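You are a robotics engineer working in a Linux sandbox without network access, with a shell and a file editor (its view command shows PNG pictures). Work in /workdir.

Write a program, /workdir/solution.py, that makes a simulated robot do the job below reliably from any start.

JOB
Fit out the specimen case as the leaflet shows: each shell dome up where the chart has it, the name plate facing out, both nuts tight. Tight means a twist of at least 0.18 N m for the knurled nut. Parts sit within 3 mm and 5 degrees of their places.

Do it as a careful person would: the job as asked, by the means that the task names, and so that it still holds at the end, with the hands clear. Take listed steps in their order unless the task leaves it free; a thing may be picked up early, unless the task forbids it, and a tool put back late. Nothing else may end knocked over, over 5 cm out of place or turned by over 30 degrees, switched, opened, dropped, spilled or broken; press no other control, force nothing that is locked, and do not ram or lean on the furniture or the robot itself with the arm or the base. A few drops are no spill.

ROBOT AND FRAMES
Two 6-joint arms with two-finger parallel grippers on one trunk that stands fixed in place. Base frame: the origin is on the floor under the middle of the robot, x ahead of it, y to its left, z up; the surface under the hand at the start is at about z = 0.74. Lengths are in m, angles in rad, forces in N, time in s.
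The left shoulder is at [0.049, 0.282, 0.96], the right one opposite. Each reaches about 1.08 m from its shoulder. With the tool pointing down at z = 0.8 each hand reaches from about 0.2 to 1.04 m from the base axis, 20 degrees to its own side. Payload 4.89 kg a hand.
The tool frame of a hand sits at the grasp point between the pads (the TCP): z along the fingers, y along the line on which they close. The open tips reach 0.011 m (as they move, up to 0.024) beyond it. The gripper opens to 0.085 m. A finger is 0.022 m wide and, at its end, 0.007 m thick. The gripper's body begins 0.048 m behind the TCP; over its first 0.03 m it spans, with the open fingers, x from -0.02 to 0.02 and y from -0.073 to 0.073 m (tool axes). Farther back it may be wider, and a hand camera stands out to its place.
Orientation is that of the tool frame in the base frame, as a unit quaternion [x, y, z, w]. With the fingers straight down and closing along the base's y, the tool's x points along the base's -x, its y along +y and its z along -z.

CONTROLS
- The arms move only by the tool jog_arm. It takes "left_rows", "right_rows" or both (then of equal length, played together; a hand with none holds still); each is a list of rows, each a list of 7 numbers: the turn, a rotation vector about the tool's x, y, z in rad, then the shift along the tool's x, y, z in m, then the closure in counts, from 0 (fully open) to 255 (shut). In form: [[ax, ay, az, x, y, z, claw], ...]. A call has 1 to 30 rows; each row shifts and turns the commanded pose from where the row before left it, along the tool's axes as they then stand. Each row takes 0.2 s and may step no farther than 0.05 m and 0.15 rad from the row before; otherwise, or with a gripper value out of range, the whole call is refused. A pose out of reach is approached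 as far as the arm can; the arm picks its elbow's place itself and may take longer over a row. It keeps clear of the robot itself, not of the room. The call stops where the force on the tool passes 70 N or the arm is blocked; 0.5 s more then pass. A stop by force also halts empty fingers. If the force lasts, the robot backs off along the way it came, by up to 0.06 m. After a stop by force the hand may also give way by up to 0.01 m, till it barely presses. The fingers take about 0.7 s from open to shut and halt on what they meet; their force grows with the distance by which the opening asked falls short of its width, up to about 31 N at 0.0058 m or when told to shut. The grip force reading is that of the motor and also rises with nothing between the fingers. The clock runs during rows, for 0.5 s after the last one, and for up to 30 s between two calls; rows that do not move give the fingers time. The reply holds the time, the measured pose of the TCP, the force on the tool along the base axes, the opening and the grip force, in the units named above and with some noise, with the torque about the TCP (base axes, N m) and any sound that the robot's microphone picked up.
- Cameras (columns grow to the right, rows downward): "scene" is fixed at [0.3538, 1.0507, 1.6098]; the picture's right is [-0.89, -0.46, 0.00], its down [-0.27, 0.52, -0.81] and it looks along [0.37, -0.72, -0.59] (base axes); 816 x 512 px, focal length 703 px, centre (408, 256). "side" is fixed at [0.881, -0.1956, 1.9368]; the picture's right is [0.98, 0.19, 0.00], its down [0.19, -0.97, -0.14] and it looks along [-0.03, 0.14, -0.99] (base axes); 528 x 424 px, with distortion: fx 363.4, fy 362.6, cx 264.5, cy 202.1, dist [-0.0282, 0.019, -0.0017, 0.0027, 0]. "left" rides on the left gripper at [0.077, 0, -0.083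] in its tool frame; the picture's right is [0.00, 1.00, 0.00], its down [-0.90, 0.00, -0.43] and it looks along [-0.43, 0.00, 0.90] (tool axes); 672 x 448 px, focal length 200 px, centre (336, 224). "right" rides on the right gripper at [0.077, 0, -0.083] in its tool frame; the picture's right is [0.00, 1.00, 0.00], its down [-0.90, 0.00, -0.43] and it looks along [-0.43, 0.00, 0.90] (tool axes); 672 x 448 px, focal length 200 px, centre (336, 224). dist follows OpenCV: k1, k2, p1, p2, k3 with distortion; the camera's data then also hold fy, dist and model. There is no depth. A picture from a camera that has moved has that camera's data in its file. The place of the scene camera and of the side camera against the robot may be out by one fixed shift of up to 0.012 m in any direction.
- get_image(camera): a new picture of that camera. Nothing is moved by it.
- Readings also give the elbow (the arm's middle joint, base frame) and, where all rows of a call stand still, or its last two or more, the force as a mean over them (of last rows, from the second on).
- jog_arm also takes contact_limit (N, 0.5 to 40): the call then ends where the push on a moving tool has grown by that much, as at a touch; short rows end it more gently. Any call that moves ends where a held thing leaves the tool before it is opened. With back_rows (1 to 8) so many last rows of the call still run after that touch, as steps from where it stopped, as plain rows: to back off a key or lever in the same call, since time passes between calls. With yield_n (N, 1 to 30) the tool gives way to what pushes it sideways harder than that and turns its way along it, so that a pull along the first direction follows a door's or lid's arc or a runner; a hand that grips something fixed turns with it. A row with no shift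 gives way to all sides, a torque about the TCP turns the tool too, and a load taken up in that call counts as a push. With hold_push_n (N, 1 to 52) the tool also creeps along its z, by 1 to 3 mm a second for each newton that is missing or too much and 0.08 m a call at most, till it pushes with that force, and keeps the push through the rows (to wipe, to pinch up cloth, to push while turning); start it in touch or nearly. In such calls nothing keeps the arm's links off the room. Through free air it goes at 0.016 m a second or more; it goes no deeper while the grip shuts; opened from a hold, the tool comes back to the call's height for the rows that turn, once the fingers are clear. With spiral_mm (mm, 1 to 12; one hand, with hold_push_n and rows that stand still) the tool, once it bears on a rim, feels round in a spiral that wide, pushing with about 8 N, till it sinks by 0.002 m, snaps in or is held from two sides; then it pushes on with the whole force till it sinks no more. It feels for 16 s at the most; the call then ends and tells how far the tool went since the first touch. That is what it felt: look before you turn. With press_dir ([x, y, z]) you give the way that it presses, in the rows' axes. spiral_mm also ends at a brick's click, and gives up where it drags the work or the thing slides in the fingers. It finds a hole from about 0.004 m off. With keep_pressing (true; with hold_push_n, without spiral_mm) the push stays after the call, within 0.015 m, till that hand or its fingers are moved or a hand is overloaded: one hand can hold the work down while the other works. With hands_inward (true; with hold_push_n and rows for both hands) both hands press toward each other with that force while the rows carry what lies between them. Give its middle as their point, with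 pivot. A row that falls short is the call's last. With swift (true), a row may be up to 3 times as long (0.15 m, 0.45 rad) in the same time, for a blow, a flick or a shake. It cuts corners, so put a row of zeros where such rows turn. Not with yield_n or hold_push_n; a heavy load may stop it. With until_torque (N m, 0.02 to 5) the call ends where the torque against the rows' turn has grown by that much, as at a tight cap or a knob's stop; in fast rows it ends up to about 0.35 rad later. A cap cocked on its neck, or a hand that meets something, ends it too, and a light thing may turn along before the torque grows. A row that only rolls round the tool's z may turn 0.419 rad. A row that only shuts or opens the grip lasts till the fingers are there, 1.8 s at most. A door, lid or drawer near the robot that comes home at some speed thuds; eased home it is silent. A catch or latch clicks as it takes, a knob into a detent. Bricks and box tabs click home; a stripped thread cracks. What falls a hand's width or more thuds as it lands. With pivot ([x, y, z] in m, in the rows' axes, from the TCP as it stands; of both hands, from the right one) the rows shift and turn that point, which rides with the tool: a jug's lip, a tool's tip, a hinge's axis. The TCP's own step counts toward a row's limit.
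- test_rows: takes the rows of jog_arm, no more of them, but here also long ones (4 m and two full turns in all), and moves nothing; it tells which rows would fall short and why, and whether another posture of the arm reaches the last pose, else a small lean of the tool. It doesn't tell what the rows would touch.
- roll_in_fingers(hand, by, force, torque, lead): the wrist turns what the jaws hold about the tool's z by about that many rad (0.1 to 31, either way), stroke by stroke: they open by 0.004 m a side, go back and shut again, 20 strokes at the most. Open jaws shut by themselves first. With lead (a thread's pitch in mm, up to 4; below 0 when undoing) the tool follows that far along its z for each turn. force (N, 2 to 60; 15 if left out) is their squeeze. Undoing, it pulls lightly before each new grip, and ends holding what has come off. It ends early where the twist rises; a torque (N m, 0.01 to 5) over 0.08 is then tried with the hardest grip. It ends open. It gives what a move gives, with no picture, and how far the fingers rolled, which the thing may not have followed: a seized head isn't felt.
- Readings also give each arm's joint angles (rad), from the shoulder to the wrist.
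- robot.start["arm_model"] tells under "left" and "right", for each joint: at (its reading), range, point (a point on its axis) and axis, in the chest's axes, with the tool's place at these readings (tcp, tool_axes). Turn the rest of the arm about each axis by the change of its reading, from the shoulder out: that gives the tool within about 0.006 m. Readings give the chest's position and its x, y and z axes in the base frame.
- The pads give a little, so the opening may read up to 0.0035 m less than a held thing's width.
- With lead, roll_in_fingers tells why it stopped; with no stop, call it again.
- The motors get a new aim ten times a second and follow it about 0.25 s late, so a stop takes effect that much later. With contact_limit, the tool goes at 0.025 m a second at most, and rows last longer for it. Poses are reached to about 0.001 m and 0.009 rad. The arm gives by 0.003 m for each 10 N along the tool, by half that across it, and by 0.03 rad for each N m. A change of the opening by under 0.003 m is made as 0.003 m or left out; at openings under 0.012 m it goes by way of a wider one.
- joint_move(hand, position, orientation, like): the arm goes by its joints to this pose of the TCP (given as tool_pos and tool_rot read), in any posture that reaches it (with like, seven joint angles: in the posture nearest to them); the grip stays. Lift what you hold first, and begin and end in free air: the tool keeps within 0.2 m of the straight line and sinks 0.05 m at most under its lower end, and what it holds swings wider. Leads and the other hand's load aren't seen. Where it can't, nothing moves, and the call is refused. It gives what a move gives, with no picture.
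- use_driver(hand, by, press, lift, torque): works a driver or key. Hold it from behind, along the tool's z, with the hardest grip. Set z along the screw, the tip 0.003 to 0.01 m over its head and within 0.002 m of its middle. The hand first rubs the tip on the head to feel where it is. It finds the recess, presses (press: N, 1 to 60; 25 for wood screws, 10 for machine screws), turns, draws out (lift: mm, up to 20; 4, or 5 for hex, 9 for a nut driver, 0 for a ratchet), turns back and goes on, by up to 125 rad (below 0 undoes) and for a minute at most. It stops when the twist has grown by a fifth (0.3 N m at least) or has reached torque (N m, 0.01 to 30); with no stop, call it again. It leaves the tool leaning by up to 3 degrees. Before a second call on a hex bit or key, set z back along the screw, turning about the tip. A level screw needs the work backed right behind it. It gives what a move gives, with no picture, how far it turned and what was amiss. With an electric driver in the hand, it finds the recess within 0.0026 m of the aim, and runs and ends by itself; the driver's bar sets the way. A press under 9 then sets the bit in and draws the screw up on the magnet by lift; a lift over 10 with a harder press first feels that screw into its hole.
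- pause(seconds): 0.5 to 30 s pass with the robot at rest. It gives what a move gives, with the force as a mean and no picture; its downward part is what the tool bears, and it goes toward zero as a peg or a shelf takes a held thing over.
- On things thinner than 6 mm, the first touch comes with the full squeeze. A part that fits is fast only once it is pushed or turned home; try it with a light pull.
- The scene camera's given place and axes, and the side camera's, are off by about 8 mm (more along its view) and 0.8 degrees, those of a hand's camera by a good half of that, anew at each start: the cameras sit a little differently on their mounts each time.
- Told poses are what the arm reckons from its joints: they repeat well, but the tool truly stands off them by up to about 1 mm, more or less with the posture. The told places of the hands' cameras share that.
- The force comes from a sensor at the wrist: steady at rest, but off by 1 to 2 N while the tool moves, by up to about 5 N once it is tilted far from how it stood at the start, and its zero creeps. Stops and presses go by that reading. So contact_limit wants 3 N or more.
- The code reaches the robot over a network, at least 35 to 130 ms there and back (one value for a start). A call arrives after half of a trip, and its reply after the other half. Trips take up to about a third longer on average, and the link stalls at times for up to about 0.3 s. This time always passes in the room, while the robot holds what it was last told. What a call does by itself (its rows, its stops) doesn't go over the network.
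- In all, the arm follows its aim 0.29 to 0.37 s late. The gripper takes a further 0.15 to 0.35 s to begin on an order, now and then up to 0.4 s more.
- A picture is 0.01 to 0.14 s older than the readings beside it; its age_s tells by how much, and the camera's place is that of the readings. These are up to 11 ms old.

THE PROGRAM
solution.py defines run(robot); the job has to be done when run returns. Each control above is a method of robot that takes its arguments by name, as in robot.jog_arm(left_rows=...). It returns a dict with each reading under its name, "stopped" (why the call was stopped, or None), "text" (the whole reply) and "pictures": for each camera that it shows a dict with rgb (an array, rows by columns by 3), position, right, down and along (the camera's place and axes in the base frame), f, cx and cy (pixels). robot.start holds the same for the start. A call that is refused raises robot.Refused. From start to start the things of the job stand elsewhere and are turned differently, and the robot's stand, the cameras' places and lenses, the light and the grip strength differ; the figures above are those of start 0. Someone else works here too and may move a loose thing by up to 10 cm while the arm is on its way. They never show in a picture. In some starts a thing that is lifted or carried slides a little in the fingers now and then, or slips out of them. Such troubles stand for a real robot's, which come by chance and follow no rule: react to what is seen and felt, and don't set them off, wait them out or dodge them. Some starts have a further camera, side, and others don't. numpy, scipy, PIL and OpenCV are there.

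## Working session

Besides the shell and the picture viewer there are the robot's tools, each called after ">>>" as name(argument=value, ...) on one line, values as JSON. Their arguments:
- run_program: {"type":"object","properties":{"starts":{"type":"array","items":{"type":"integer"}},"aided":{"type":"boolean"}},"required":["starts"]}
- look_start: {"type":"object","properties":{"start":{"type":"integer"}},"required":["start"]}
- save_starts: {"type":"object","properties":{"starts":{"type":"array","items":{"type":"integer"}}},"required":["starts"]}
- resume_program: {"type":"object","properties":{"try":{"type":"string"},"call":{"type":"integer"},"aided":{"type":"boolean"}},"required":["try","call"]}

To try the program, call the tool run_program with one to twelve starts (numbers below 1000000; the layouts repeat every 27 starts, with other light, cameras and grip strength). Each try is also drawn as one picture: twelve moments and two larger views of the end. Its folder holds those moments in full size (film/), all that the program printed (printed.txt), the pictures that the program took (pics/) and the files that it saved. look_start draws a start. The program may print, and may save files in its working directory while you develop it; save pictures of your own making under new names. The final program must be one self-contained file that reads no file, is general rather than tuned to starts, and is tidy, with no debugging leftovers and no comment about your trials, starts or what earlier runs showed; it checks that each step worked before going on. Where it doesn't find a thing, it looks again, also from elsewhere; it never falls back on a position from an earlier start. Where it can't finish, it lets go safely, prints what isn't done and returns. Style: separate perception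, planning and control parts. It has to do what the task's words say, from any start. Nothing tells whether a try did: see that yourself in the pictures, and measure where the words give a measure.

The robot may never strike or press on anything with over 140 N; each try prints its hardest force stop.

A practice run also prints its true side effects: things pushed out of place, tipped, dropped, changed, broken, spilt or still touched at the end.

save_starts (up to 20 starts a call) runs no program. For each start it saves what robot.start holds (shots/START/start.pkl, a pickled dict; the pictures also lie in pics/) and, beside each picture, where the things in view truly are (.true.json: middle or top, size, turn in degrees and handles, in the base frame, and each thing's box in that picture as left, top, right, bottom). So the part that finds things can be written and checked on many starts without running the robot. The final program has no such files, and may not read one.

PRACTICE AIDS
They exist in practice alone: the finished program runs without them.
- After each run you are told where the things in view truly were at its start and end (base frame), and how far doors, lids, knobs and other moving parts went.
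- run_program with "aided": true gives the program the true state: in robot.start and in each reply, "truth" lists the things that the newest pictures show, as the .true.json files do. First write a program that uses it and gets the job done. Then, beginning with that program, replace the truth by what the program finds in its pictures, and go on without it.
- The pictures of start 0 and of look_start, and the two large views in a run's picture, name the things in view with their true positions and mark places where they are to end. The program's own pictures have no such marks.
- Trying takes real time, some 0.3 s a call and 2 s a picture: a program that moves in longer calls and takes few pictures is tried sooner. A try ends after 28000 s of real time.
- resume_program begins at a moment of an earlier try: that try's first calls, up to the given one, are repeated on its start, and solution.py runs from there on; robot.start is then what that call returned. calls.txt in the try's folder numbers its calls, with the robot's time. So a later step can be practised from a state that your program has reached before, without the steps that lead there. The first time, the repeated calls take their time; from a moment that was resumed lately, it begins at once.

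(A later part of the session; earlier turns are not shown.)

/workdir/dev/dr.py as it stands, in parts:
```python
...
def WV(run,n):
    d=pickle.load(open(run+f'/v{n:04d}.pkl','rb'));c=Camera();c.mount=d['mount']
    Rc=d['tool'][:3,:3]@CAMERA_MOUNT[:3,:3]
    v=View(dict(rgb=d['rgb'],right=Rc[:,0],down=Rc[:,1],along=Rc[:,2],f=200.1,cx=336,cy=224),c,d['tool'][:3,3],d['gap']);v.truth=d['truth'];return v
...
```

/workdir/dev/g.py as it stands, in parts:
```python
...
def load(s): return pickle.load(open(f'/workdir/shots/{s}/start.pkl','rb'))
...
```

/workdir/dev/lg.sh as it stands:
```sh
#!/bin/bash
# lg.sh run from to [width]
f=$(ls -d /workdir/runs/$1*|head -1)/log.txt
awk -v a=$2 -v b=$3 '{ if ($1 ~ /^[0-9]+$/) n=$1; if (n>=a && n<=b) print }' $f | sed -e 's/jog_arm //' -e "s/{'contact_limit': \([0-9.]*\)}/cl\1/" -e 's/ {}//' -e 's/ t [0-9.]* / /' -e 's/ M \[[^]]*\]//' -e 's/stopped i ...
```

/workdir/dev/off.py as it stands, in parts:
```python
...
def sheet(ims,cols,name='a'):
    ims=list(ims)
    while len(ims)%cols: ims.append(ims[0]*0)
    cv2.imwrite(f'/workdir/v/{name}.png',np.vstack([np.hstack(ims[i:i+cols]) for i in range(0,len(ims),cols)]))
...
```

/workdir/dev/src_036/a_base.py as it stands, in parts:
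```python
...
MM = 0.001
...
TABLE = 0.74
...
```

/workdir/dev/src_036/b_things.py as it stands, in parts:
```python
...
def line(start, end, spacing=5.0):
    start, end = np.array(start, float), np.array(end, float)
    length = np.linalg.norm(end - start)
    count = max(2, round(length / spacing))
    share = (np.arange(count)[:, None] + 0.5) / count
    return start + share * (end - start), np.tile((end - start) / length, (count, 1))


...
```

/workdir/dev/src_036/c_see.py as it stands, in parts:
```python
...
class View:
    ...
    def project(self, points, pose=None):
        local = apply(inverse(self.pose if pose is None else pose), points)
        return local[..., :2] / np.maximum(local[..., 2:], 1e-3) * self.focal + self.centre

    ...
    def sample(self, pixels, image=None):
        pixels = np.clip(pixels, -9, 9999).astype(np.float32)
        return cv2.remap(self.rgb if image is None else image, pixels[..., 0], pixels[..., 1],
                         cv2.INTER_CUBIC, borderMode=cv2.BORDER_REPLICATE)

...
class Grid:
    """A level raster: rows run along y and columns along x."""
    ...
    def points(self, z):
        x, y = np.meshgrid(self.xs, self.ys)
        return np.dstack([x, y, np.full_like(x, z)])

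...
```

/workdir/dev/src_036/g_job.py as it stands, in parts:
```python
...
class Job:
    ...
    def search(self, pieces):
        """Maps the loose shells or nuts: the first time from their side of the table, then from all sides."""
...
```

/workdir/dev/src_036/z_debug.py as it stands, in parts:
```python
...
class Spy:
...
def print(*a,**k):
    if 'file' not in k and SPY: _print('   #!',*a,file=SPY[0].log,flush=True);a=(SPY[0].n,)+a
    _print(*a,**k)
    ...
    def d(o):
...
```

```bash
cd /workdir/dev; cat off.py dr.py; cat src/d_shells.py
```

```text
# offline helpers
import glob,pickle,json,sys,time,os
for _f in sorted(glob.glob('/workdir/dev/src/[a-y]_*.py')): exec(compile(open(_f).read(),_f,'exec'))
def V(f,cam):
    p=pickle.load(open(f,'rb'));return View(p,cam,p['tp'],p['gap'])
def truth(s):
    out={}
    for f in glob.glob(f'/workdir/shots/{s}/pics/*.true.json'):
        d=json.load(open(f));d=d if isinstance(d,list) else d.get('things',d)
        for t in d: out[(t['name'],tuple(t['centre']))]=t
    return list(out.values())
def draw(view,bodies,sc=2):
    im=cv2.resize(view.rgb[:,:,::-1].astype(np.uint8),None,fx=sc,fy=sc,interpolation=cv2.INTER_CUBIC)
    for b in bodies:
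        P=apply(b.pose,b.shape.points);uv=view.project(P);ok=view.sees(uv)&~hidden_behind(P,view.pose[:3,3],bodies)
        for u in uv[ok]: cv2.circle(im,tuple(np.round((u+.5)*sc-.5).astype(int)),1,(255,0,0),-1)
    return np.ascontiguousarray(im[::-1,::-1])
def sheet(ims,cols,name='a'):
    ims=list(ims)
    while len(ims)%cols: ims.append(ims[0]*0)
    cv2.imwrite(f'/workdir/v/{name}.png',np.vstack([np.hstack(ims[i:i+cols]) for i in range(0,len(ims),cols)]))
def ps(p): return '(%.1f %.1f %.1f yaw %.2f)'%(*(p[:3,3]*1000),yaw_of(p)/DEG)
def ms(c):
    d=inverse(CAMERA_MOUNT)@c.mount;return np.round(np.r_[d[:3,3],turn_vector(d[:3,:3])]*1000,1)
def W(run,n):
    f=glob.glob(f'/workdir/runs/{run}*/v{n:04d}.pkl')[0];d=pickle.load(open(f,'rb'));c=Camera();c.mount=d['mount']
    Rc=d['tool'][:3,:3]@CAMERA_MOUNT[:3,:3]
    return View(dict(rgb=d['rgb'],right=Rc[:,0],down=Rc[:,1],along=Rc[:,2],f=200.1,cx=336,cy=224),c,d['tool'][:3,3],d['gap'])
def state(run,st): return pickle.load(open(glob.glob(f'/workdir/runs/{run}*/state_{st}.pkl')[0],'rb'))[1]
from off import *
import re
def drops(pat='029'):
    out=[]
    for run in sorted(glob.glob(f'/workdir/runs/{pat}*'),key=lambda r:int(r.split('start')[1])):
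        sh={}
        for l in open(run+'/log.txt'):
            m=re.match(r'\s+# SHOT (\w+) (\d+)',l)
            if m: sh.setdefault(m[1],[]).append(int(m[2]))
        for tag,ns in sh.items(): out.append((run,tag,ns,pickle.load(open(run+f'/drop_{tag}.pkl','rb'))))
    return out
def WV(run,n):
    d=pickle.load(open(run+f'/v{n:04d}.pkl','rb'));c=Camera();c.mount=d['mount']
    Rc=d['tool'][:3,:3]@CAMERA_MOUNT[:3,:3]
    v=View(dict(rgb=d['rgb'],right=Rc[:,0],down=Rc[:,1],along=Rc[:,2],f=200.1,cx=336,cy=224),c,d['tool'][:3,3],d['gap']);v.truth=d['truth'];return v
if __name__=='__main__':
    ims=[]
    for i,(run,tag,ns,d) in enumerate(drops()):
        v=WV(run,ns[0]);name={'0':'long divider','5':'name plate'}.get(tag,'short divider')
        T=min((t for t in v.truth if t['name']==name),key=lambda t:np.hypot(*(np.array(t['centre'][:2])-d[0][:2,3]))+.02*abs(wrap(t['yaw']*DEG-yaw_of(d[0]),np.pi)),default=None)
        if T: print(i,run.split('_')[-1],tag,'from',ps(d[0]),'moved',np.round((np.array(T['centre'])-np.r_[d[0][:2,3],TABLE])*1e3),'dyaw %.0f'%(wrap(T['yaw']*DEG-yaw_of(d[0]))/DEG),'tilt',T['tilt'],T['foot_top_z'])
        u=v.project(np.r_[d[0][:2,3],.76]).astype(int)
        im=cv2.getRectSubPix(v.rgb[:,:,::-1].astype(np.uint8),(220,170),(float(u[0]),float(u[1])))[::-1,::-1]
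        im=cv2.resize(np.ascontiguousarray(im),None,fx=1.5,fy=1.5,interpolation=cv2.INTER_CUBIC);cv2.putText(im,f'{i}',(3,18),0,.7,(0,0,255),2);ims.append(im)
    sheet(ims,6)
# ---- Shells and nuts.


def appearance(colours):
    return np.stack([colours.mean(axis=-1), redness(colours), yellowness(colours)], axis=-1)


def disc(inner, outer, step):
    half = int(outer / step)
    radius = np.hypot(*np.mgrid[-half:half + 1, -half:half + 1]) * step
    kernel = ((radius >= inner) & (radius <= outer)).astype(np.float32)
    return kernel / kernel.sum()


def mean_over(image, kernel):
    return cv2.filter2D(image.astype(np.float32), -1, kernel, borderType=cv2.BORDER_CONSTANT)


def colour_match(looks, shell):
    """Near 1 where the colour is the shell's, allowing for shade and for paler or deeper tints; 0 for the table's."""
    colour = np.array(shell.colour)
    spread = np.array([0.16, 0.04, 0.04]) + 0.2 * abs(colour) + 0.08 * np.hypot(*colour[1:])
    match, plain = (np.exp(-0.25 * (((seen - colour) / spread) ** 2).sum(axis=-1)) for seen in (looks, 0))
    return np.maximum(match - plain, 0) / (1 - plain)


def bare_table(looks):
    return (abs(looks[..., 0] + 0.1) < 0.35) & (abs(looks[..., 1]) < 0.06) & (abs(looks[..., 2] - 0.02) < 0.09)


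def find_shells(views, shells, blank):
    """Rough places of those of the shells that lie on the table: spots of their colour with bare table round them."""
    grid = Grid((0.56, -0.7), (1.12, 0.7), 2 * MM)
    core, halo = disc(0, 10 * MM, grid.step), disc(28 * MM, 35 * MM, grid.step)
    points = grid.points(TABLE + 8 * MM)
    scores, count = np.zeros((len(shells), *points.shape[:2])), 0.4
    for view in views:
        colours, valid = top_down(view, grid, TABLE + 8 * MM)
        valid &= ~hidden_behind(points.reshape(-1, 3), view.pose[:3, 3], blank, -3 * MM).reshape(valid.shape)
        bare = (bare_table(appearance(cv2.blur(colours, (3, 3)))) & valid)[..., None]
        around = mean_over(colours * bare, halo) / (mean_over(bare, halo)[..., None] + 0.05)
        looks = appearance(np.log(mean_over(np.exp(colours), core).clip(1e-3)) - around)
        alone = mean_over(bare, halo) / np.maximum(mean_over(valid, halo), 0.4)
        nearness = np.minimum(1, 0.3 / np.linalg.norm(points - view.pose[:3, 3], axis=2))
        weight = (mean_over(valid, core) > 0.95) * nearness
        scores += [weight * alone * ndimage.maximum_filter(colour_match(looks, shell), 3) for shell in shells]
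        count = count + weight
    scores = ndimage.gaussian_filter(scores / count, (0, 2, 2))
    best = scores.max(axis=0)
    cells = np.argwhere((best == ndimage.maximum_filter(best, 21)) & (best > 0.08))
    table = ndimage.maximum_filter(scores, (1, 7, 7))[:, cells[:, 0], cells[:, 1]]
    return {shells[k]: flat(*grid.place(*cells[j]), 0, TABLE)
            for k, j in zip(*linear_sum_assignment(-table)) if table[k, j] > 0.08}


COLOUR_OVER_SHADE = appearance(np.eye(3)) * (0.35, 0.7, 0.7)


def shell_pattern(shell, scale=0.96, tint_weight=0.5, emphasis=np.eye(3)):
    colour = np.array(shell.colour) * (0.5, 1, 1)

    def tint(colours):
        looks = appearance(cv2.GaussianBlur(colours, (0, 0), 1.0)) * (0.5, 1, 1)
        along = looks @ colour / (colour @ colour)
        across = np.linalg.norm(looks - along[..., None] * colour, axis=-1) / np.linalg.norm(colour)
        return 0.5 * (along - 0.7 * across)

    outline = shell.outline(scale, 150)
    tangents = np.roll(outline, -1, axis=0) - np.roll(outline, 1, axis=0)
    return Pattern(0.3 * shell.height * MM, [np.c_[outline, tangents]], tint,
                   [shell.outline(share, 120) for share in (0.6, 0.7, 0.8, 0.9)],
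                   [shell.outline(share, 120) for share in (1.04, 1.12, 1.2)], tint_weight, emphasis)


def locate_piece(view, piece, rough, radius, blank):
    """The pose of a piece that lies within that radius of the rough one, and the score of the match.

    The colour tells which piece it is; the rim alone tells exactly where, since shade misleads the colour.
    """
    def slide(pattern, grid, yaws):
        return slide_pattern(pattern, [view], grid, yaws, blank * (grid is wide), rough[2, 3])

    wide = Grid.around(rough, radius + 32 * MM, 1.2 * MM)
    if piece in NUTS:
        return slide(NUT_PATTERN, Grid.around(slide(NUT_PATTERN, wide, [0])[0], 36 * MM, 0.5 * MM), [0])
    yaws = np.arange(0, 360 / piece.arms if piece.arms else 180 if piece.oblong else 1, 6) * DEG
    pose, score = slide(shell_pattern(piece), wide, yaws)
    near = Grid.around(pose, piece.length * MM / 2 + 6 * MM, 0.4 * MM)
    if len(yaws) > 1:
        yaws = yaw_of(slide(shell_pattern(piece, 0.96, 0, COLOUR_OVER_SHADE), near, yaws)[0]) + np.arange(-4, 4.1) * DEG
    rims = [slide(shell_pattern(piece, scale, 0, COLOUR_OVER_SHADE), near, yaws) for scale in (0.92, 0.95, 0.98, 1.01)]
    return max(rims, key=itemgetter(1))[0], score


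NUT_PATTERN = Pattern(
    NUT_HEIGHT, [top_edges(NUT, np.eye(4), NUT_HEIGHT)], yellowness,
    [ring((0, 0, 0), radius * MM, 40)[0][:, :2] for radius in (6, 8, 10, 12)],
    [ring((0, 0, 0), radius * MM, 60)[0][:, :2] for radius in (22, 26)])


def find_nuts(views, blank):
    """Rough places of what looks like a nut on the table, the likeliest first."""
    grid, blank, places = Grid((0.58, -0.85), (1.08, 0.45), 1.5 * MM), list(blank), []
    for _ in range(4):
        pose, score = slide_pattern(NUT_PATTERN, views, grid, [0], blank)
        if score < 0.5:
            break
        places.append(pose)
        blank.append(Body(NUTS[0].bulk, pose))
    return places


def stands_out(looks):
    """Where the colour is not that of the table, lit or shaded; its shade is yellowish."""
    light, red, yellow = np.moveaxis(looks, -1, 0)
    shade = np.minimum(light, 0)
    return (np.hypot(red + 0.07 * shade, (yellow + 0.25 * shade) / 1.5) > 0.08) | (light < -0.65) | (light > 0.18)


def touching_planes(view, shell, place):
    """Planes through the camera that touch a shell, but not on its shaded near side: outward normals and distances."""
    z, grid, eye = TABLE + shell.height * MM / 2, Grid.around(place, 0.045, 0.5 * MM), view.pose[:3, 3]
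    colours, valid = top_down(view, grid, z)
    foreign = stands_out(appearance(cv2.GaussianBlur(colours, (0, 0), 1.5))) & valid
    foreign = ndimage.binary_fill_holes(ndimage.binary_closing(foreign, iterations=2))
    labels, _ = ndimage.label(ndimage.binary_opening(foreign, disc(0, 3 * MM, grid.step)))
    near = np.linalg.norm(grid.points(z)[..., :2] - place[:2, 3], axis=2) < 0.015
    blob = grid.points(z)[labels == np.bincount(labels[near & (labels > 0)], minlength=2)[1:].argmax() + 1, :2]
    if not len(blob):
        return np.zeros((0, 4))
    outward = ring((0, 0, 0), 1, 24)[0][:, :2]
    planes = np.c_[outward, ((blob - eye[:2]) @ outward.T).max(axis=0) / (eye[2] - z)]
    planes /= np.linalg.norm(planes, axis=1, keepdims=True)
    return np.c_[planes, planes @ eye - 0.5 * MM][planes[:, 2] > -0.1]


def agreement(views, shell, place, roundness):
    """How well the views agree on the markings of a shell, if what it turns up is round (1) or flat (0)."""
    u, v = np.mgrid[-1:1:61j, -1:1:61j]
    radius, agreements = np.hypot(u, v), []
    height = shell.height * np.sqrt(np.maximum(1 - roundness * radius ** 2, 0))
    for lift in (-2, -1, 0, 1):
        surface, markings = apply(place, np.dstack([u * shell.length / 2, v * shell.width / 2, height + lift]) * MM), []
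        for view in views:
            light = np.log(np.maximum(view.sample(view.project(surface)), 0) + 8).mean(axis=2)
            detail = cv2.GaussianBlur(light, (0, 0), 1) - cv2.GaussianBlur(light, (0, 0), 3.5)
            detail /= np.sqrt(cv2.GaussianBlur(detail ** 2, (0, 0), 5) + 1e-4)
            markings.append(detail[(radius > 0.35) & (radius < 0.88)])
        agreements.append(np.corrcoef(markings)[0, 1:].mean())
    return max(0, *agreements)


def shell_attitude(views, shell, place):
    """The pose in which a shell may rest on the table that best fits its silhouettes and markings in the views."""
    domed = agreement(views, shell, place, 1) ** 2 - agreement(views, shell, place, 0) ** 2
    planes = np.vstack([touching_planes(view, shell, place) for view in views])
    normals, spins = planes[:, :3], np.arange(0, 180 if shell.oblong else 72 if shell.arms else 1, 12)
    angles = np.array(list(product(np.arange(0, 360, 12), (0, 105, 118, 130, 145, 160, 172), spins)))
    slopes, dome, best = np.c_[normals[:, :2], np.ones(len(planes))], shell.dome(), (np.inf, place)
    for rotation in Rotation.from_euler("ZYZ", angles, degrees=True).as_matrix():
        points = dome @ rotation.T
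        z = TABLE - points[:, 2].min()
        gaps, trust = planes[:, 3] - (points @ normals.T).max(axis=0) - normals[:, 2] * z, np.ones(len(planes))
        for _ in range(4):
            solution = np.linalg.lstsq(slopes * trust[:, None], gaps * trust, rcond=None)[0]
            errors = np.hypot((gaps - slopes @ solution) / MM, 1)
            trust = 1 / errors
        cost = np.log(errors).mean() - 3 * domed * (rotation[2, 2] > 0.5)
        if cost < best[0]:
            best = cost, rigid(rotation, (*solution[:2], z))
    return best[1]


def holder_shows(views, case_pose):
    """Whether the foot of the brass holder lies before the wall at -y of that pose."""
    holder = np.array([(x, -84, 3) for x in range(-24, 25, 2)]) * MM
    beside = np.array([(s * x, -84, 3) for x in range(50, 76, 2) for s in (1, -1)]) * MM
    votes = []
    for view in views:
        eye = apply(inverse(case_pose), view.pose[:3, 3])
        pixels = [view.project(apply(case_pose, points)) for points in (holder, beside)]
        if eye[1] < -0.085 and min(view.sees(p).mean() for p in pixels) > 0.9:
            tints = [np.median(yellowness(np.log(np.maximum(view.sample(p[None]), 0) + 8))) for p in pixels]
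            votes.append(tints[0] - tints[1])
    return bool(votes) and np.median(votes) > 0.25
```

```bash
cd /workdir/dev; ./lg.sh 036_start220 1196 1236 100 | grep get_image | tr '\n' ' '; cat > t1.py <<'E'
from dr import *
run='/workdir/runs/036_start220'
import os
ns=[n for n in range(1203,1232) if os.path.exists(run+f'/v{n:04d}.pkl')]
print(ns)
ims=[]
for n in ns[:9]:
    v=WV(run,n);im=np.ascontiguousarray(v.rgb[::-1,::-1,::-1].astype(np.uint8));cv2.putText(im,str(n),(5,20),0,.7,(0,0,255),2);ims.append(im)
sheet(ims,3)
E
python3 t1.py
```

```text
1198 get_image right 1206 get_image right 1208 get_image right 1210 get_image right 1212 get_image right 1217 get_image left 1219 get_image left 1221 get_image left 1223 get_image left 1226 get_image right 1228 get_image right 1230 get_image right 1232 get_image right 1236 get_image right [1206, 1208, 1210, 1212, 1217, 1219, 1221, 1223, 1226, 1228, 1230]
```

View /workdir/v/a.png

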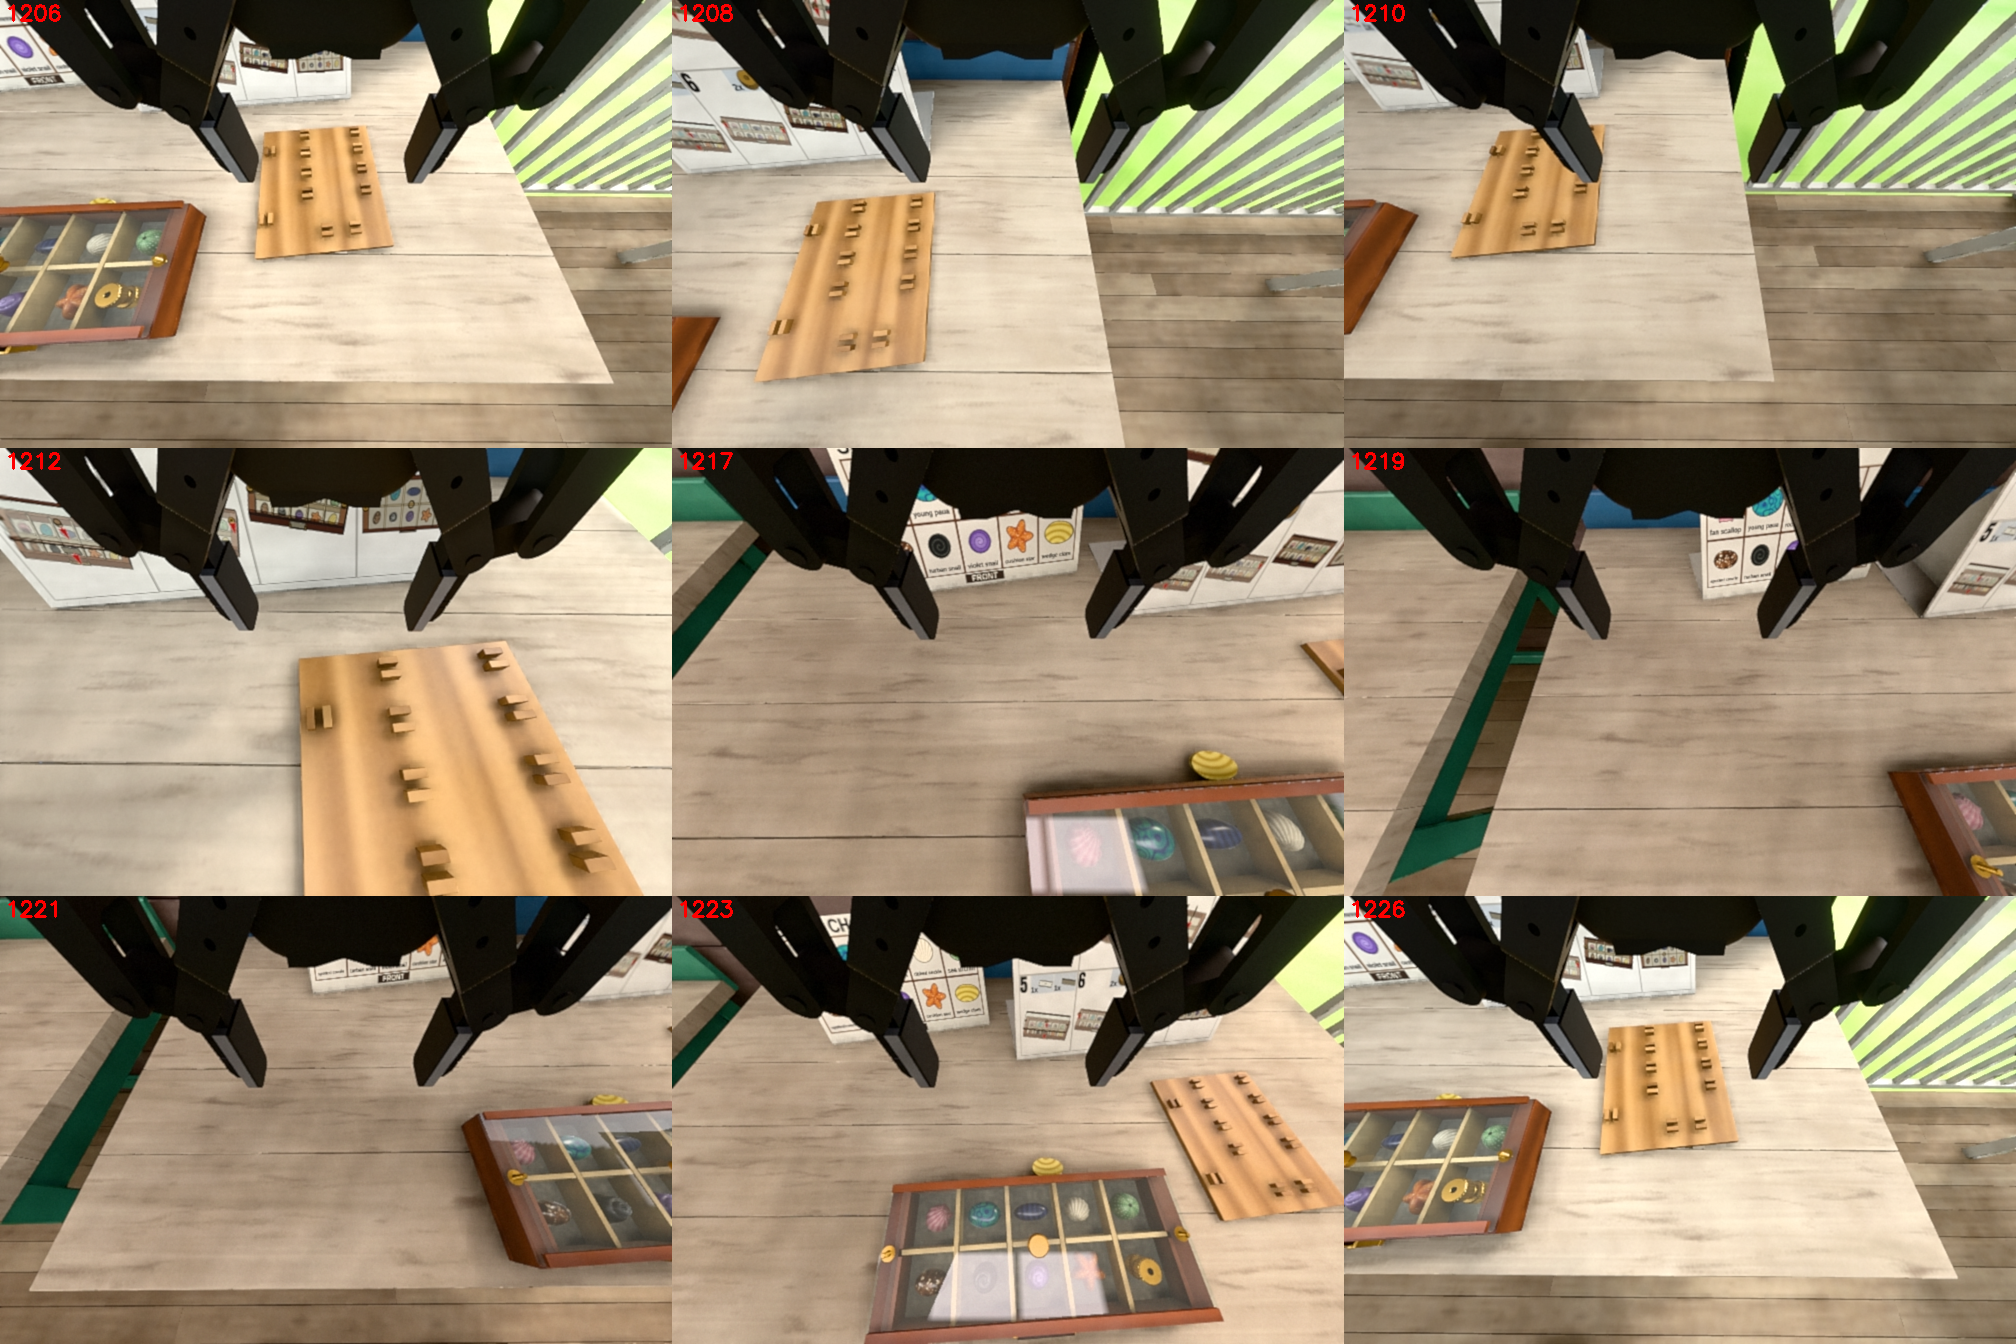

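```bash
cd /workdir/dev; for s in 212 213 214 215 216 217 218 219 220 221 222 223; do n=$(awk '{ if ($1 ~ /^[0-9]+$/) n=$1; if ($0 ~ /corner in|didn.t come to rest/) {print n; exit} }' ../runs/036_start$s/log.txt); echo "== $s"; ./lg.sh 036_start$s $((n-6)) $((n+1)) 140 | grep -E "cl[12][0-9]\.|cl[0-9.]{5,}" | sed 's/\[[-0-9.,]*\] F/F/' ; ./lg.sh 036_start$s $((n-6)) $((n+12)) 140 | grep -E "# (corner|end|plate|proud)" | tr -d '\n' | tr -s ' '; echo; done
```

```text
== 212
370 right 9 cl15.95 [0.6393,-0.058,0.8224] F [-1.7,-0.7,0.7] gap 0.0039 31.6 TOUCH 9
 # corner in 0.00 # end 31.33 # plate (1.1 1.7 9.8 yaw 0.29) # proud 0.45
== 213
 # corner in 0.00 # end 31.84 # plate (2.3 1.5 9.9 yaw 0.44) # proud -0.30
== 214
 # corner in 0.00 # end 32.10 # plate (2.1 1.4 9.0 yaw -0.06) # proud 0.19
== 215
449 right 9 cl11.95 [0.6551,-0.0046,0.8228] F [-0.3,-0.6,1.8] gap 0.0039 23.8 TOUCH 9
 # corner in 0.00 # end 30.77 # plate (-0.3 2.2 9.2 yaw -0.06) # proud 0.67
== 216
351 right 9 cl20.55 [0.6267,-0.038,0.8236] F [0.5,-0.1,0.3] gap 0.0039 40.4 TOUCH 9
 # corner in 0.00 # end 30.85 # plate (-0.1 1.8 7.8 yaw 0.10) # proud -0.11
== 217
428 right 9 cl13.0 [0.6434,-0.1543,0.8224] F [-1.8,-0.4,1.1] gap 0.0041 27.0 TOUCH 9
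 # corner in 0.00 # end 32.37 # plate (2.6 2.0 9.6 yaw 0.17) # proud 0.28
== 218
414 right 9 cl10.55 [0.6439,0.0492,0.8238] F [-1.9,-1.0,0.8] gap 0.004 21.1 TOUCH 9
 # corner in 0.00 # end 31.46 # plate (0.8 2.1 8.5 yaw 0.00) # proud 0.79
== 219
380 right 9 cl10.65 [0.6377,-0.0091,0.8221] F [-0.6,-0.2,0.3] gap 0.0041 21.4 TOUCH 9
 # corner in 0.00 # end 31.32 # plate (1.3 1.5 9.7 yaw 0.32) # proud 0.31
== 220
726 right 9 cl15.2 [0.6357,-0.0522,0.8235] F [0.2,-0.7,0.7] gap 0.0041 30.9 TOUCH 9
 # corner in 0.00 # end 32.12 # plate (2.3 2.0 8.3 yaw 0.19) # proud 0.14
== 221
420 right 9 cl19.5 [0.7892,-0.1316,0.8221] F [-1.8,-0.1,17.2] gap 0.004 39.1

== 222
389 right 9 cl13.05 [0.7969,-0.1238,0.8228] F [0.6,-0.1,0.5] gap 0.004 26.3 TOUCH 9
 # corner in 0.00 # end 30.37 # plate (0.0 1.3 8.9 yaw -0.34) # proud -0.01
== 223
374 right 9 cl10.8 [0.6352,-0.0481,0.8219] F [0.1,-0.5,1.3] gap 0.0041 21.1 TOUCH 9
 # corner in 0.00 # end 31.77 # plate (1.6 1.7 9.8 yaw -0.18) # proud -0.10
```

```bash
cd /workdir/dev; cat src/b_things.py | cut -c1-140 | sed -n 1,185p
```

```text
# ======================================================================================
# The things of the job. Each has its frame in the middle of its underside, x along it.
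# ======================================================================================


@dataclass(eq=False)
class Shape:
    """Sample points on the edges of a thing, and boxes that hide what is behind them."""
    points: np.ndarray
    tangents: np.ndarray
    boxes: np.ndarray


def line(start, end, spacing=5.0):
    start, end = np.array(start, float), np.array(end, float)
    length = np.linalg.norm(end - start)
    count = max(2, round(length / spacing))
    share = (np.arange(count)[:, None] + 0.5) / count
    return start + share * (end - start), np.tile((end - start) / length, (count, 1))


def ring(centre, radius, count):
    angle = np.arange(count) * 2 * np.pi / count
    cos, sin = np.cos(angle), np.sin(angle)
    return np.array(centre) + radius * np.c_[cos, sin, 0 * cos], np.c_[-sin, cos, 0 * cos]


def shape_from_mm(edges, boxes=()):
    return Shape(np.vstack([e[0] for e in edges]) * MM, np.vstack([e[1] for e in edges]),
                 np.array(boxes, float).reshape(-1, 2, 3) * MM)


def case_shape():
    """The front, which bears the holder of the name plate, is at -y."""
    edges = []
    for s in (1, -1):
        edges += [line((-184, s * 79.5, 38), (184, s * 79.5, 38), 7),
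                  line((s * 184, -79.5, 38), (s * 184, 79.5, 38), 6)]
        for z in (38, 8):
            edges += [line((x - 26, s * 68.5, z), (x + 26, s * 68.5, z), 8) for x in range(-130, 131, 65)]
            edges += [line((s * 160, y - 28, z), (s * 160, y + 28, z), 7) for y in (-35, 35)]
        for x in SHORT_SLOTS_MM:
            edges.append(line((x - 2, s * 73, 38), (x + 2, s * 73, 38)))
            for side in (x - 3, x + 3):
                edges += [line((side, s * 69.5, 38), (side, s * 72, 38)),
                          line((side, s * 68.5, 35), (side, s * 68.5, 11), 8)]
        edges.append(line((s * 164.5, -2, 38), (s * 164.5, 2, 38)))
        for side in (-3, 3):
            edges += [line((s * 161, side, 38), (s * 163.5, side, 38)),
                      line((s * 160, side, 35), (s * 160, side, 11), 8)]
    walls = [((-184, 68.5, 0), (184, 79.5, 38)), ((-184, -79.5, 0), (184, -68.5, 38)),
             ((160, -79.5, 0), (184, 79.5, 38)), ((-184, -79.5, 0), (-160, 79.5, 38))]
    return shape_from_mm(edges, walls)


def lid_shape():
    edges = [ring((0, 0, 24.5), 11, 24)]
    for s in (1, -1):
        edges += [line((-181.5, s * y, 7.9), (181.5, s * y, 7.9), 8) for y in (67.5, 77.5)]
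        edges += [line((x, s * 68.5, 7.9), (x, s * 76.5, 7.9), 2) for x in (-181.5, 181.5)]
        edges += [ring((s * 174, 0, 4.4), 7.8, 24), ring((s * 174, 0, 4.4), 3.5, 12)]
    rails = [((-181.5, 67.5, 0), (181.5, 77.5, 7.9)), ((-181.5, -77.5, 0), (181.5, -67.5, 7.9))]
    return shape_from_mm(edges, rails)


def strip_shape(length, thickness, height, notches=()):
    """A divider or the name plate, standing on its edge; its top face is what is looked for."""
    half, side = length / 2, thickness / 2
    ends = [-half] + [x + d for x in notches for d in (-3, 3)] + [half]
    edges = [line((x, -side + 0.8, height), (x, side - 0.8, height), 0.6) for x in ends]
    edges += [line((x, -side + 0.8, 0), (x, side - 0.8, 0), 1.2) for x in (-half, half)]
    for start, end in zip(ends[::2], ends[1::2]):
        edges += [line((start + 1, y, height), (end - 1, y, height), 3) for y in (-side, side)]
    return shape_from_mm(edges, [((-half, -side, 0), (half, side, height))])


def nut_shape():
    return shape_from_mm([ring((0, 0, 15.5), 11.7, 32), ring((0, 0, 15.5), 3, 16)])


SHORT_SLOTS_MM = (-97.5, -32.5, 32.5, 97.5)
CASE, LID, NUT = case_shape(), lid_shape(), nut_shape()
LONG_DIVIDER = strip_shape(328, 5, 26, SHORT_SLOTS_MM)
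SHORT_DIVIDER = strip_shape(145, 5, 26)
PLATE = strip_shape(60, 4, 28)

CELL_HALF = np.array([30, 33]) * MM
CASE_FLOOR, CASE_TOP, STUD_TOP = 8 * MM, 38 * MM, 54 * MM
GLASS_TOP, RACK_TOP, KNOB_MIDDLE = 4 * MM, 8 * MM, np.array([0, 0, 17 * MM])
DIVIDER_HEIGHT, PLATE_HEIGHT, NUT_HEIGHT = 26 * MM, 28 * MM, 15.5 * MM

# How the parts stand in their rack, whose x runs along the long divider. The plate's text faces its -y.
RACK_LONG = flat(0, 0, 0, 8 * MM)
RACK_SHORTS = [flat(x * MM, -106 * MM, -90 * DEG, 8 * MM) for x in (-6.5, 35.5, 77.5, 119.5)]
RACK_PLATE = flat(-70.5 * MM, -105 * MM, -90 * DEG, 8 * MM)

# Where the parts belong, in the frame of the case.
SEAT_LONG = flat(0, 0, 0, CASE_FLOOR)
SEAT_SHORTS = [flat(x * MM, 0, 90 * DEG, CASE_FLOOR) for x in SHORT_SLOTS_MM]
SEAT_PLATE = flat(0, -82 * MM, 0, 8 * MM)
SEAT_LID = flat(0, 0, 0, CASE_TOP)
SEAT_NUTS = [flat(x * MM, 0, 0, CASE_TOP + 4.4 * MM) for x in (174, -174)]


def joined(*parts):
    """One shape made of shapes at poses that are square to each other."""
    return Shape(np.vstack([apply(pose, shape.points) for shape, pose in parts]),
                 np.vstack([shape.tangents @ pose[:3, :3].T for shape, pose in parts]),
                 np.vstack([np.sort(apply(pose, shape.boxes), axis=1) for shape, pose in parts]))


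SHUT_CASE = joined((CASE, np.eye(4)), (LID, SEAT_LID), (LONG_DIVIDER, SEAT_LONG),
                   *((SHORT_DIVIDER, seat) for seat in SEAT_SHORTS))


@dataclass(frozen=True)
class Piece:
    """A small loose thing. Sizes in mm; the colour is lightness, redness and yellowness against the table."""
    name: str
    length: float
    width: float
    height: float
    colour: tuple
    arms: int = 0

    @property
    def oblong(self):
        return self.length > 1.2 * self.width

    @property
    def bulk(self):
        return solid(-self.length / 2, self.length / 2, -self.length / 2, self.length / 2, self.height)

    def outline(self, scale=1.0, count=60):
        angle = np.arange(count) * 2 * np.pi / count
        swell = 0.82 + 0.20 * np.cos(self.arms * angle) if self.arms else 1.0
        return np.c_[self.length * np.cos(angle) * swell, self.width * np.sin(angle) * swell] * scale * MM / 2

    def dome(self):
        """Points all over a shell, whose outline shrinks toward the top."""
        return np.vstack([np.c_[self.outline(np.cos(angle), 30), np.full(30, self.height * MM * np.sin(angle))]
                          for angle in np.linspace(0, 85, 7) * DEG])


SHELLS = {shell.name: shell for shell in (
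    Piece("fan scallop", 36, 36, 12, (0.2, 0.25, -0.09)),
    Piece("young paua", 48, 34, 14, (-0.55, -1.3, -0.92)),
    Piece("rock mussel", 50, 24, 14, (-0.82, -0.27, -0.84)),
    Piece("ribbed cockle", 33, 33, 16, (0.36, -0.05, -0.06)),
    Piece("sea urchin", 36, 36, 21, (-0.33, -0.27, 0.1)),
    Piece("spotted cowrie", 40, 27, 19, (-0.7, 0.21, 0.38)),
    Piece("turban snail", 32, 32, 24, (-1.25, -0.06, -0.02)),
    Piece("violet snail", 31, 31, 21, (-0.42, 0.27, -0.64)),
    Piece("cushion star", 42, 42, 12, (-0.38, 0.42, 0.8), arms=5),
    Piece("wedge clam", 44, 29, 14, (0.0, -0.02, 0.62)))}

NUTS = [Piece(f"{which} nut", 26, 26, 15.5, (-0.3, 0.35, 1.2)) for which in ("first", "second")]

# The chart, as seen from the front of the case: back row, then front row.
CHART = (("fan scallop", "young paua", "rock mussel", "ribbed cockle", "sea urchin"),
         ("spotted cowrie", "turban snail", "violet snail", "cushion star", "wedge clam"))


def cell_seat(name):
    """Where a shell belongs in the case. As in the chart, the oblong ones lie along the case."""
    row = 0 if name in CHART[0] else 1
    return flat((CHART[row].index(name) - 2) * 65 * MM, (35.5 - 71 * row) * MM, 0, CASE_FLOOR)


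def nearest_cell(pose):
    """The middle of the cell in which a pose lies; both are in the frame of the case."""
    return rigid(position=min(map(cell_seat, SHELLS), key=lambda seat: distance(seat, pose))[:3, 3])


def solid(x0, x1, y0, y1, height):
    """A plain block, in mm: the room that a thing takes up."""
    return Shape(np.zeros((0, 3)), np.zeros((0, 3)), np.array([[(x0, y0, 0), (x1, y1, height)]]) * MM)


CASE_BULK = solid(-184, 184, -86, 86, 38)
LID_BULK = solid(-182, 182, -78, 78, 25)
STUD_BULK = solid(-13, 13, -13, 13, 54)
RACK_BULK = solid(-100, 150, -180, 25, 12)
```

```bash
cd /workdir/dev; cat > t1.py <<'E'
from dr import *
ims=[]
for run in sorted(glob.glob('/workdir/runs/03[56]_start*')):
    L=open(run+'/log.txt').read()
    m=re.search(r'# work \(([-\d. ]+) yaw ([-\d.]+)\) case',L); c=re.search(r'# case \(([-\d. ]+) yaw ([-\d.]+)\) rack \(([-\d. ]+) yaw ([-\d.]+)',L)
    nuts=re.search(r'found False (first nut.*)',L)
    print(run[-3:],int(run[-3:])%27,'work',m[1],m[2],'| case',c[1],c[2],'| rack',c[3],c[4],'|',re.findall(r'\(([-\d.]+ [-\d.]+)',nuts[1]) if nuts else '')
    if run[-3:] in('212','213','214','215','218','221','223','216'):
        n=sorted(glob.glob(run+'/v0*.pkl'))[0];v=WV(run,int(n[-8:-4]))
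        g=Grid((0.5,-0.7),(1.15,0.65),2*MM)
        P=g.points(TABLE);im=v.sample(v.project(P))[::-1,::-1,::-1].clip(0,255).astype(np.uint8).copy()
        for x in (0.6,0.7):
            r=int((1.15-x)/.002);cv2.line(im,(0,r),(60,r),(0,0,255),1);cv2.line(im,(600,r),(675,r),(0,0,255),1);cv2.line(im,(320,r),(340,r),(0,0,255),1)
        cv2.putText(im,run[-3:],(5,20),0,.7,(0,0,255),2);ims.append(im)
sheet(ims,2)
E
python3 t1.py
```

```text
200 11 work 727.3 -19.5 740.0 -89.62 | case 912.5 -16.8 740.0 92.95 | rack 826.5 -238.5 740.0 1.00 | ['692.5 -296.5', '878.5 -467.5']
201 12 work 719.0 -43.8 740.0 -92.65 | case 934.5 -66.7 740.0 -85.82 | rack 822.0 -289.0 740.0 -0.50 | ['677.5 -415.0', '778.0 -503.5']
202 13 work 706.3 -95.0 740.0 -93.02 | case 934.1 -76.4 740.0 -85.55 | rack 831.0 -356.5 740.0 16.50 | ['662.5 -512.5', '604.0 -560.5']
203 14 work 725.6 -93.1 740.0 -93.38 | case 932.2 -63.6 740.0 -90.84 | rack 851.0 -331.5 740.0 -8.50 | ['688.0 -422.5', '799.0 -571.0']
204 15 work 719.5 -127.9 740.0 -89.04 | case 912.2 -148.6 740.0 -90.27 | rack 839.0 -452.5 740.0 16.50 | ['652.0 -583.0', '704.5 -595.0']
205 16 work 725.4 -100.7 740.0 -91.64 | case 931.1 -66.6 740.0 -95.56 | rack 820.5 -339.5 740.0 2.00 | ['664.0 -421.0', '842.5 -628.0']
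206 17 work 724.1 -100.1 740.0 -95.10 | case 935.8 -118.4 740.0 -89.68 | rack 829.5 -360.5 740.0 -9.00 | ['653.5 -457.0', '761.5 -608.5']
207 18 work 711.0 -51.0 740.0 -88.44 | case 917.5 -41.7 740.0 -84.26 | rack 830.5 -283.0 740.0 -7.50 | ['656.5 -403.0', '1000.0 -382.0']
208 19 work 744.9 -104.5 740.0 -93.22 | case 940.3 -78.7 740.0 -89.00 | rack 808.0 -338.0 740.0 -9.50 | ['632.5 -421.0', '677.5 -578.5']
209 20 work 718.8 -48.3 740.0 -88.88 | case 917.5 -40.1 740.0 -86.50 | rack 832.0 -269.5 740.0 -1.50 | ['671.5 -451.0', '647.5 -383.5']
210 21 work 717.7 -50.7 740.0 -90.18 | case 914.9 -59.6 740.0 -95.42 | rack 830.5 -342.0 740.0 -2.50 | ['634.0 -394.0', '673.0 -266.5']
211 22 work 698.6 -50.1 740.0 -89.25 | case 915.8 -3.5 740.0 -94.98 | rack 839.0 -293.0 740.0 -5.50 | ['664.0 -467.5', '638.5 -337.0']
212 23 work 714.9 -59.3 740.0 -93.71 | case 923.0 -52.9 740.0 -93.62 | rack 821.5 -298.0 740.0 3.00 | ['914.5 -578.5', '829.0 -584.5']
213 24 work 721.8 -49.3 740.0 -91.16 | case 909.2 -60.8 740.0 -89.92 | rack 787.0 -293.5 740.0 6.00 | ['616.0 -410.5', '838.0 -551.5']
214 25 work 751.1 39.5 740.0 -91.35 | case 939.3 54.7 740.0 -91.17 | rack 809.5 -181.0 740.0 0.50 | ['893.5 -427.0', '664.0 -223.0']
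215 26 work 726.5 -1.5 740.0 -91.06 | case 940.4 -10.3 740.0 -87.96 | rack 789.5 -252.5 740.0 3.00 | ['647.5 -457.0', '739.0 -466.0']
216 0 work 698.4 -35.0 740.0 -89.99 | case 904.9 -49.9 740.0 -90.03 | rack 812.0 -284.5 740.0 -5.00 | ['653.5 -356.5', '833.5 -560.5']
217 1 work 717.3 -150.0 740.0 -89.94 | case 905.0 -150.0 740.0 -89.94 | rack 840.0 -397.0 740.0 6.00 | ['679.0 -461.5', '613.0 -292.0']
218 2 work 717.1 50.8 740.0 -90.04 | case 903.4 38.1 740.0 -88.92 | rack 829.5 -191.0 740.0 -1.00 | ['689.5 -311.5', '778.0 -413.5']
219 3 work 710.6 -5.7 740.0 -88.98 | case 917.1 -0.1 740.0 -90.82 | rack 839.0 -249.0 740.0 2.50 | ['703.0 -383.5', '680.5 -298.0']
220 4 work 709.5 -48.3 740.0 -87.03 | case 900.0 -80.3 740.0 -90.32 | rack 835.0 -322.0 740.0 6.50 | ['916.0 -319.0', '953.5 -316.0']
221 5 work 713.8 -127.7 740.0 -90.20 | case 921.3 -140.9 740.0 95.26 | rack 824.0 -424.5 740.0 -17.00 | ['632.5 -515.5', '689.5 -670.0']
222 6 work 721.8 -115.9 740.0 -92.98 | case 923.6 -123.5 740.0 86.40 | rack 845.5 -356.5 740.0 -0.50 | ['649.0 -517.0', '866.5 -640.0']
223 7 work 711.5 -39.6 740.0 -87.19 | case 914.1 -23.9 740.0 -90.70 | rack 852.0 -279.0 740.0 -1.50 | ['901.0 -538.0', '620.5 -374.5']
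```

View /workdir/v/a.png

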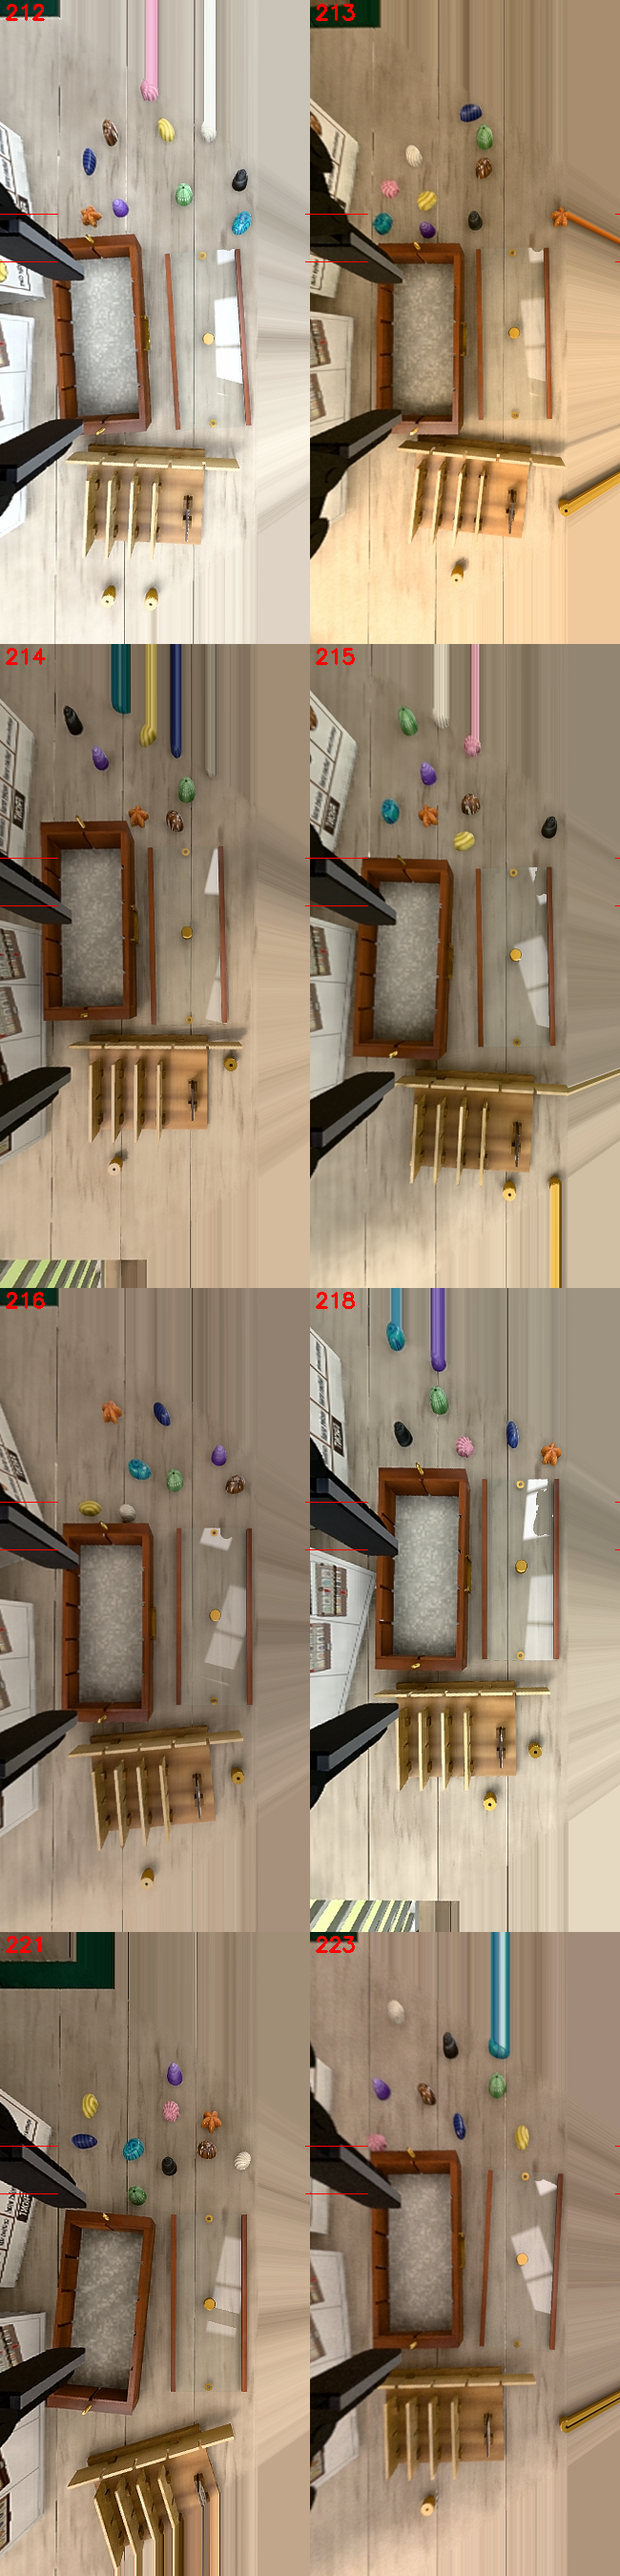

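```bash
cd /workdir/dev; cat > t1.py <<'E'
from dr import *
ims=[]
for run in sorted(glob.glob('/workdir/runs/03[56]_start*')):
    best=None
    for n in sorted(glob.glob(run+'/v0*.pkl')):
        d=pickle.load(open(n,'rb'))
        if d['side']=='right' and abs(d['tool'][0,3]-.74)<.004 and abs(d['tool'][2,3]-.93)<.004: best=int(n[-8:-4]);break
    if best is None: continue
    v=WV(run,best);y=v.tool[1,3]
    g=Grid((0.5,y-.15),(0.7,y+.4),2*MM)
    P=g.points(TABLE);im=v.sample(v.project(P))[:,:,::-1].clip(0,255).astype(np.uint8).copy()
    if P[0,1,0]!=P[0,0,0]: im=im.transpose(1,0,2).copy()
    im=im[::-1].copy()
    for x in (0.55,0.6):
        r=int((.7-x)/.002);cv2.line(im,(0,r),(20,r),(0,0,255),1);cv2.line(im,(255,r),(275,r),(0,0,255),1)
    cv2.putText(im,run[-3:],(5,20),0,.6,(0,0,255),2);ims.append(im[:100,:275])
sheet(ims,5)
E
python3 t1.py
```

```text
(no output)
```

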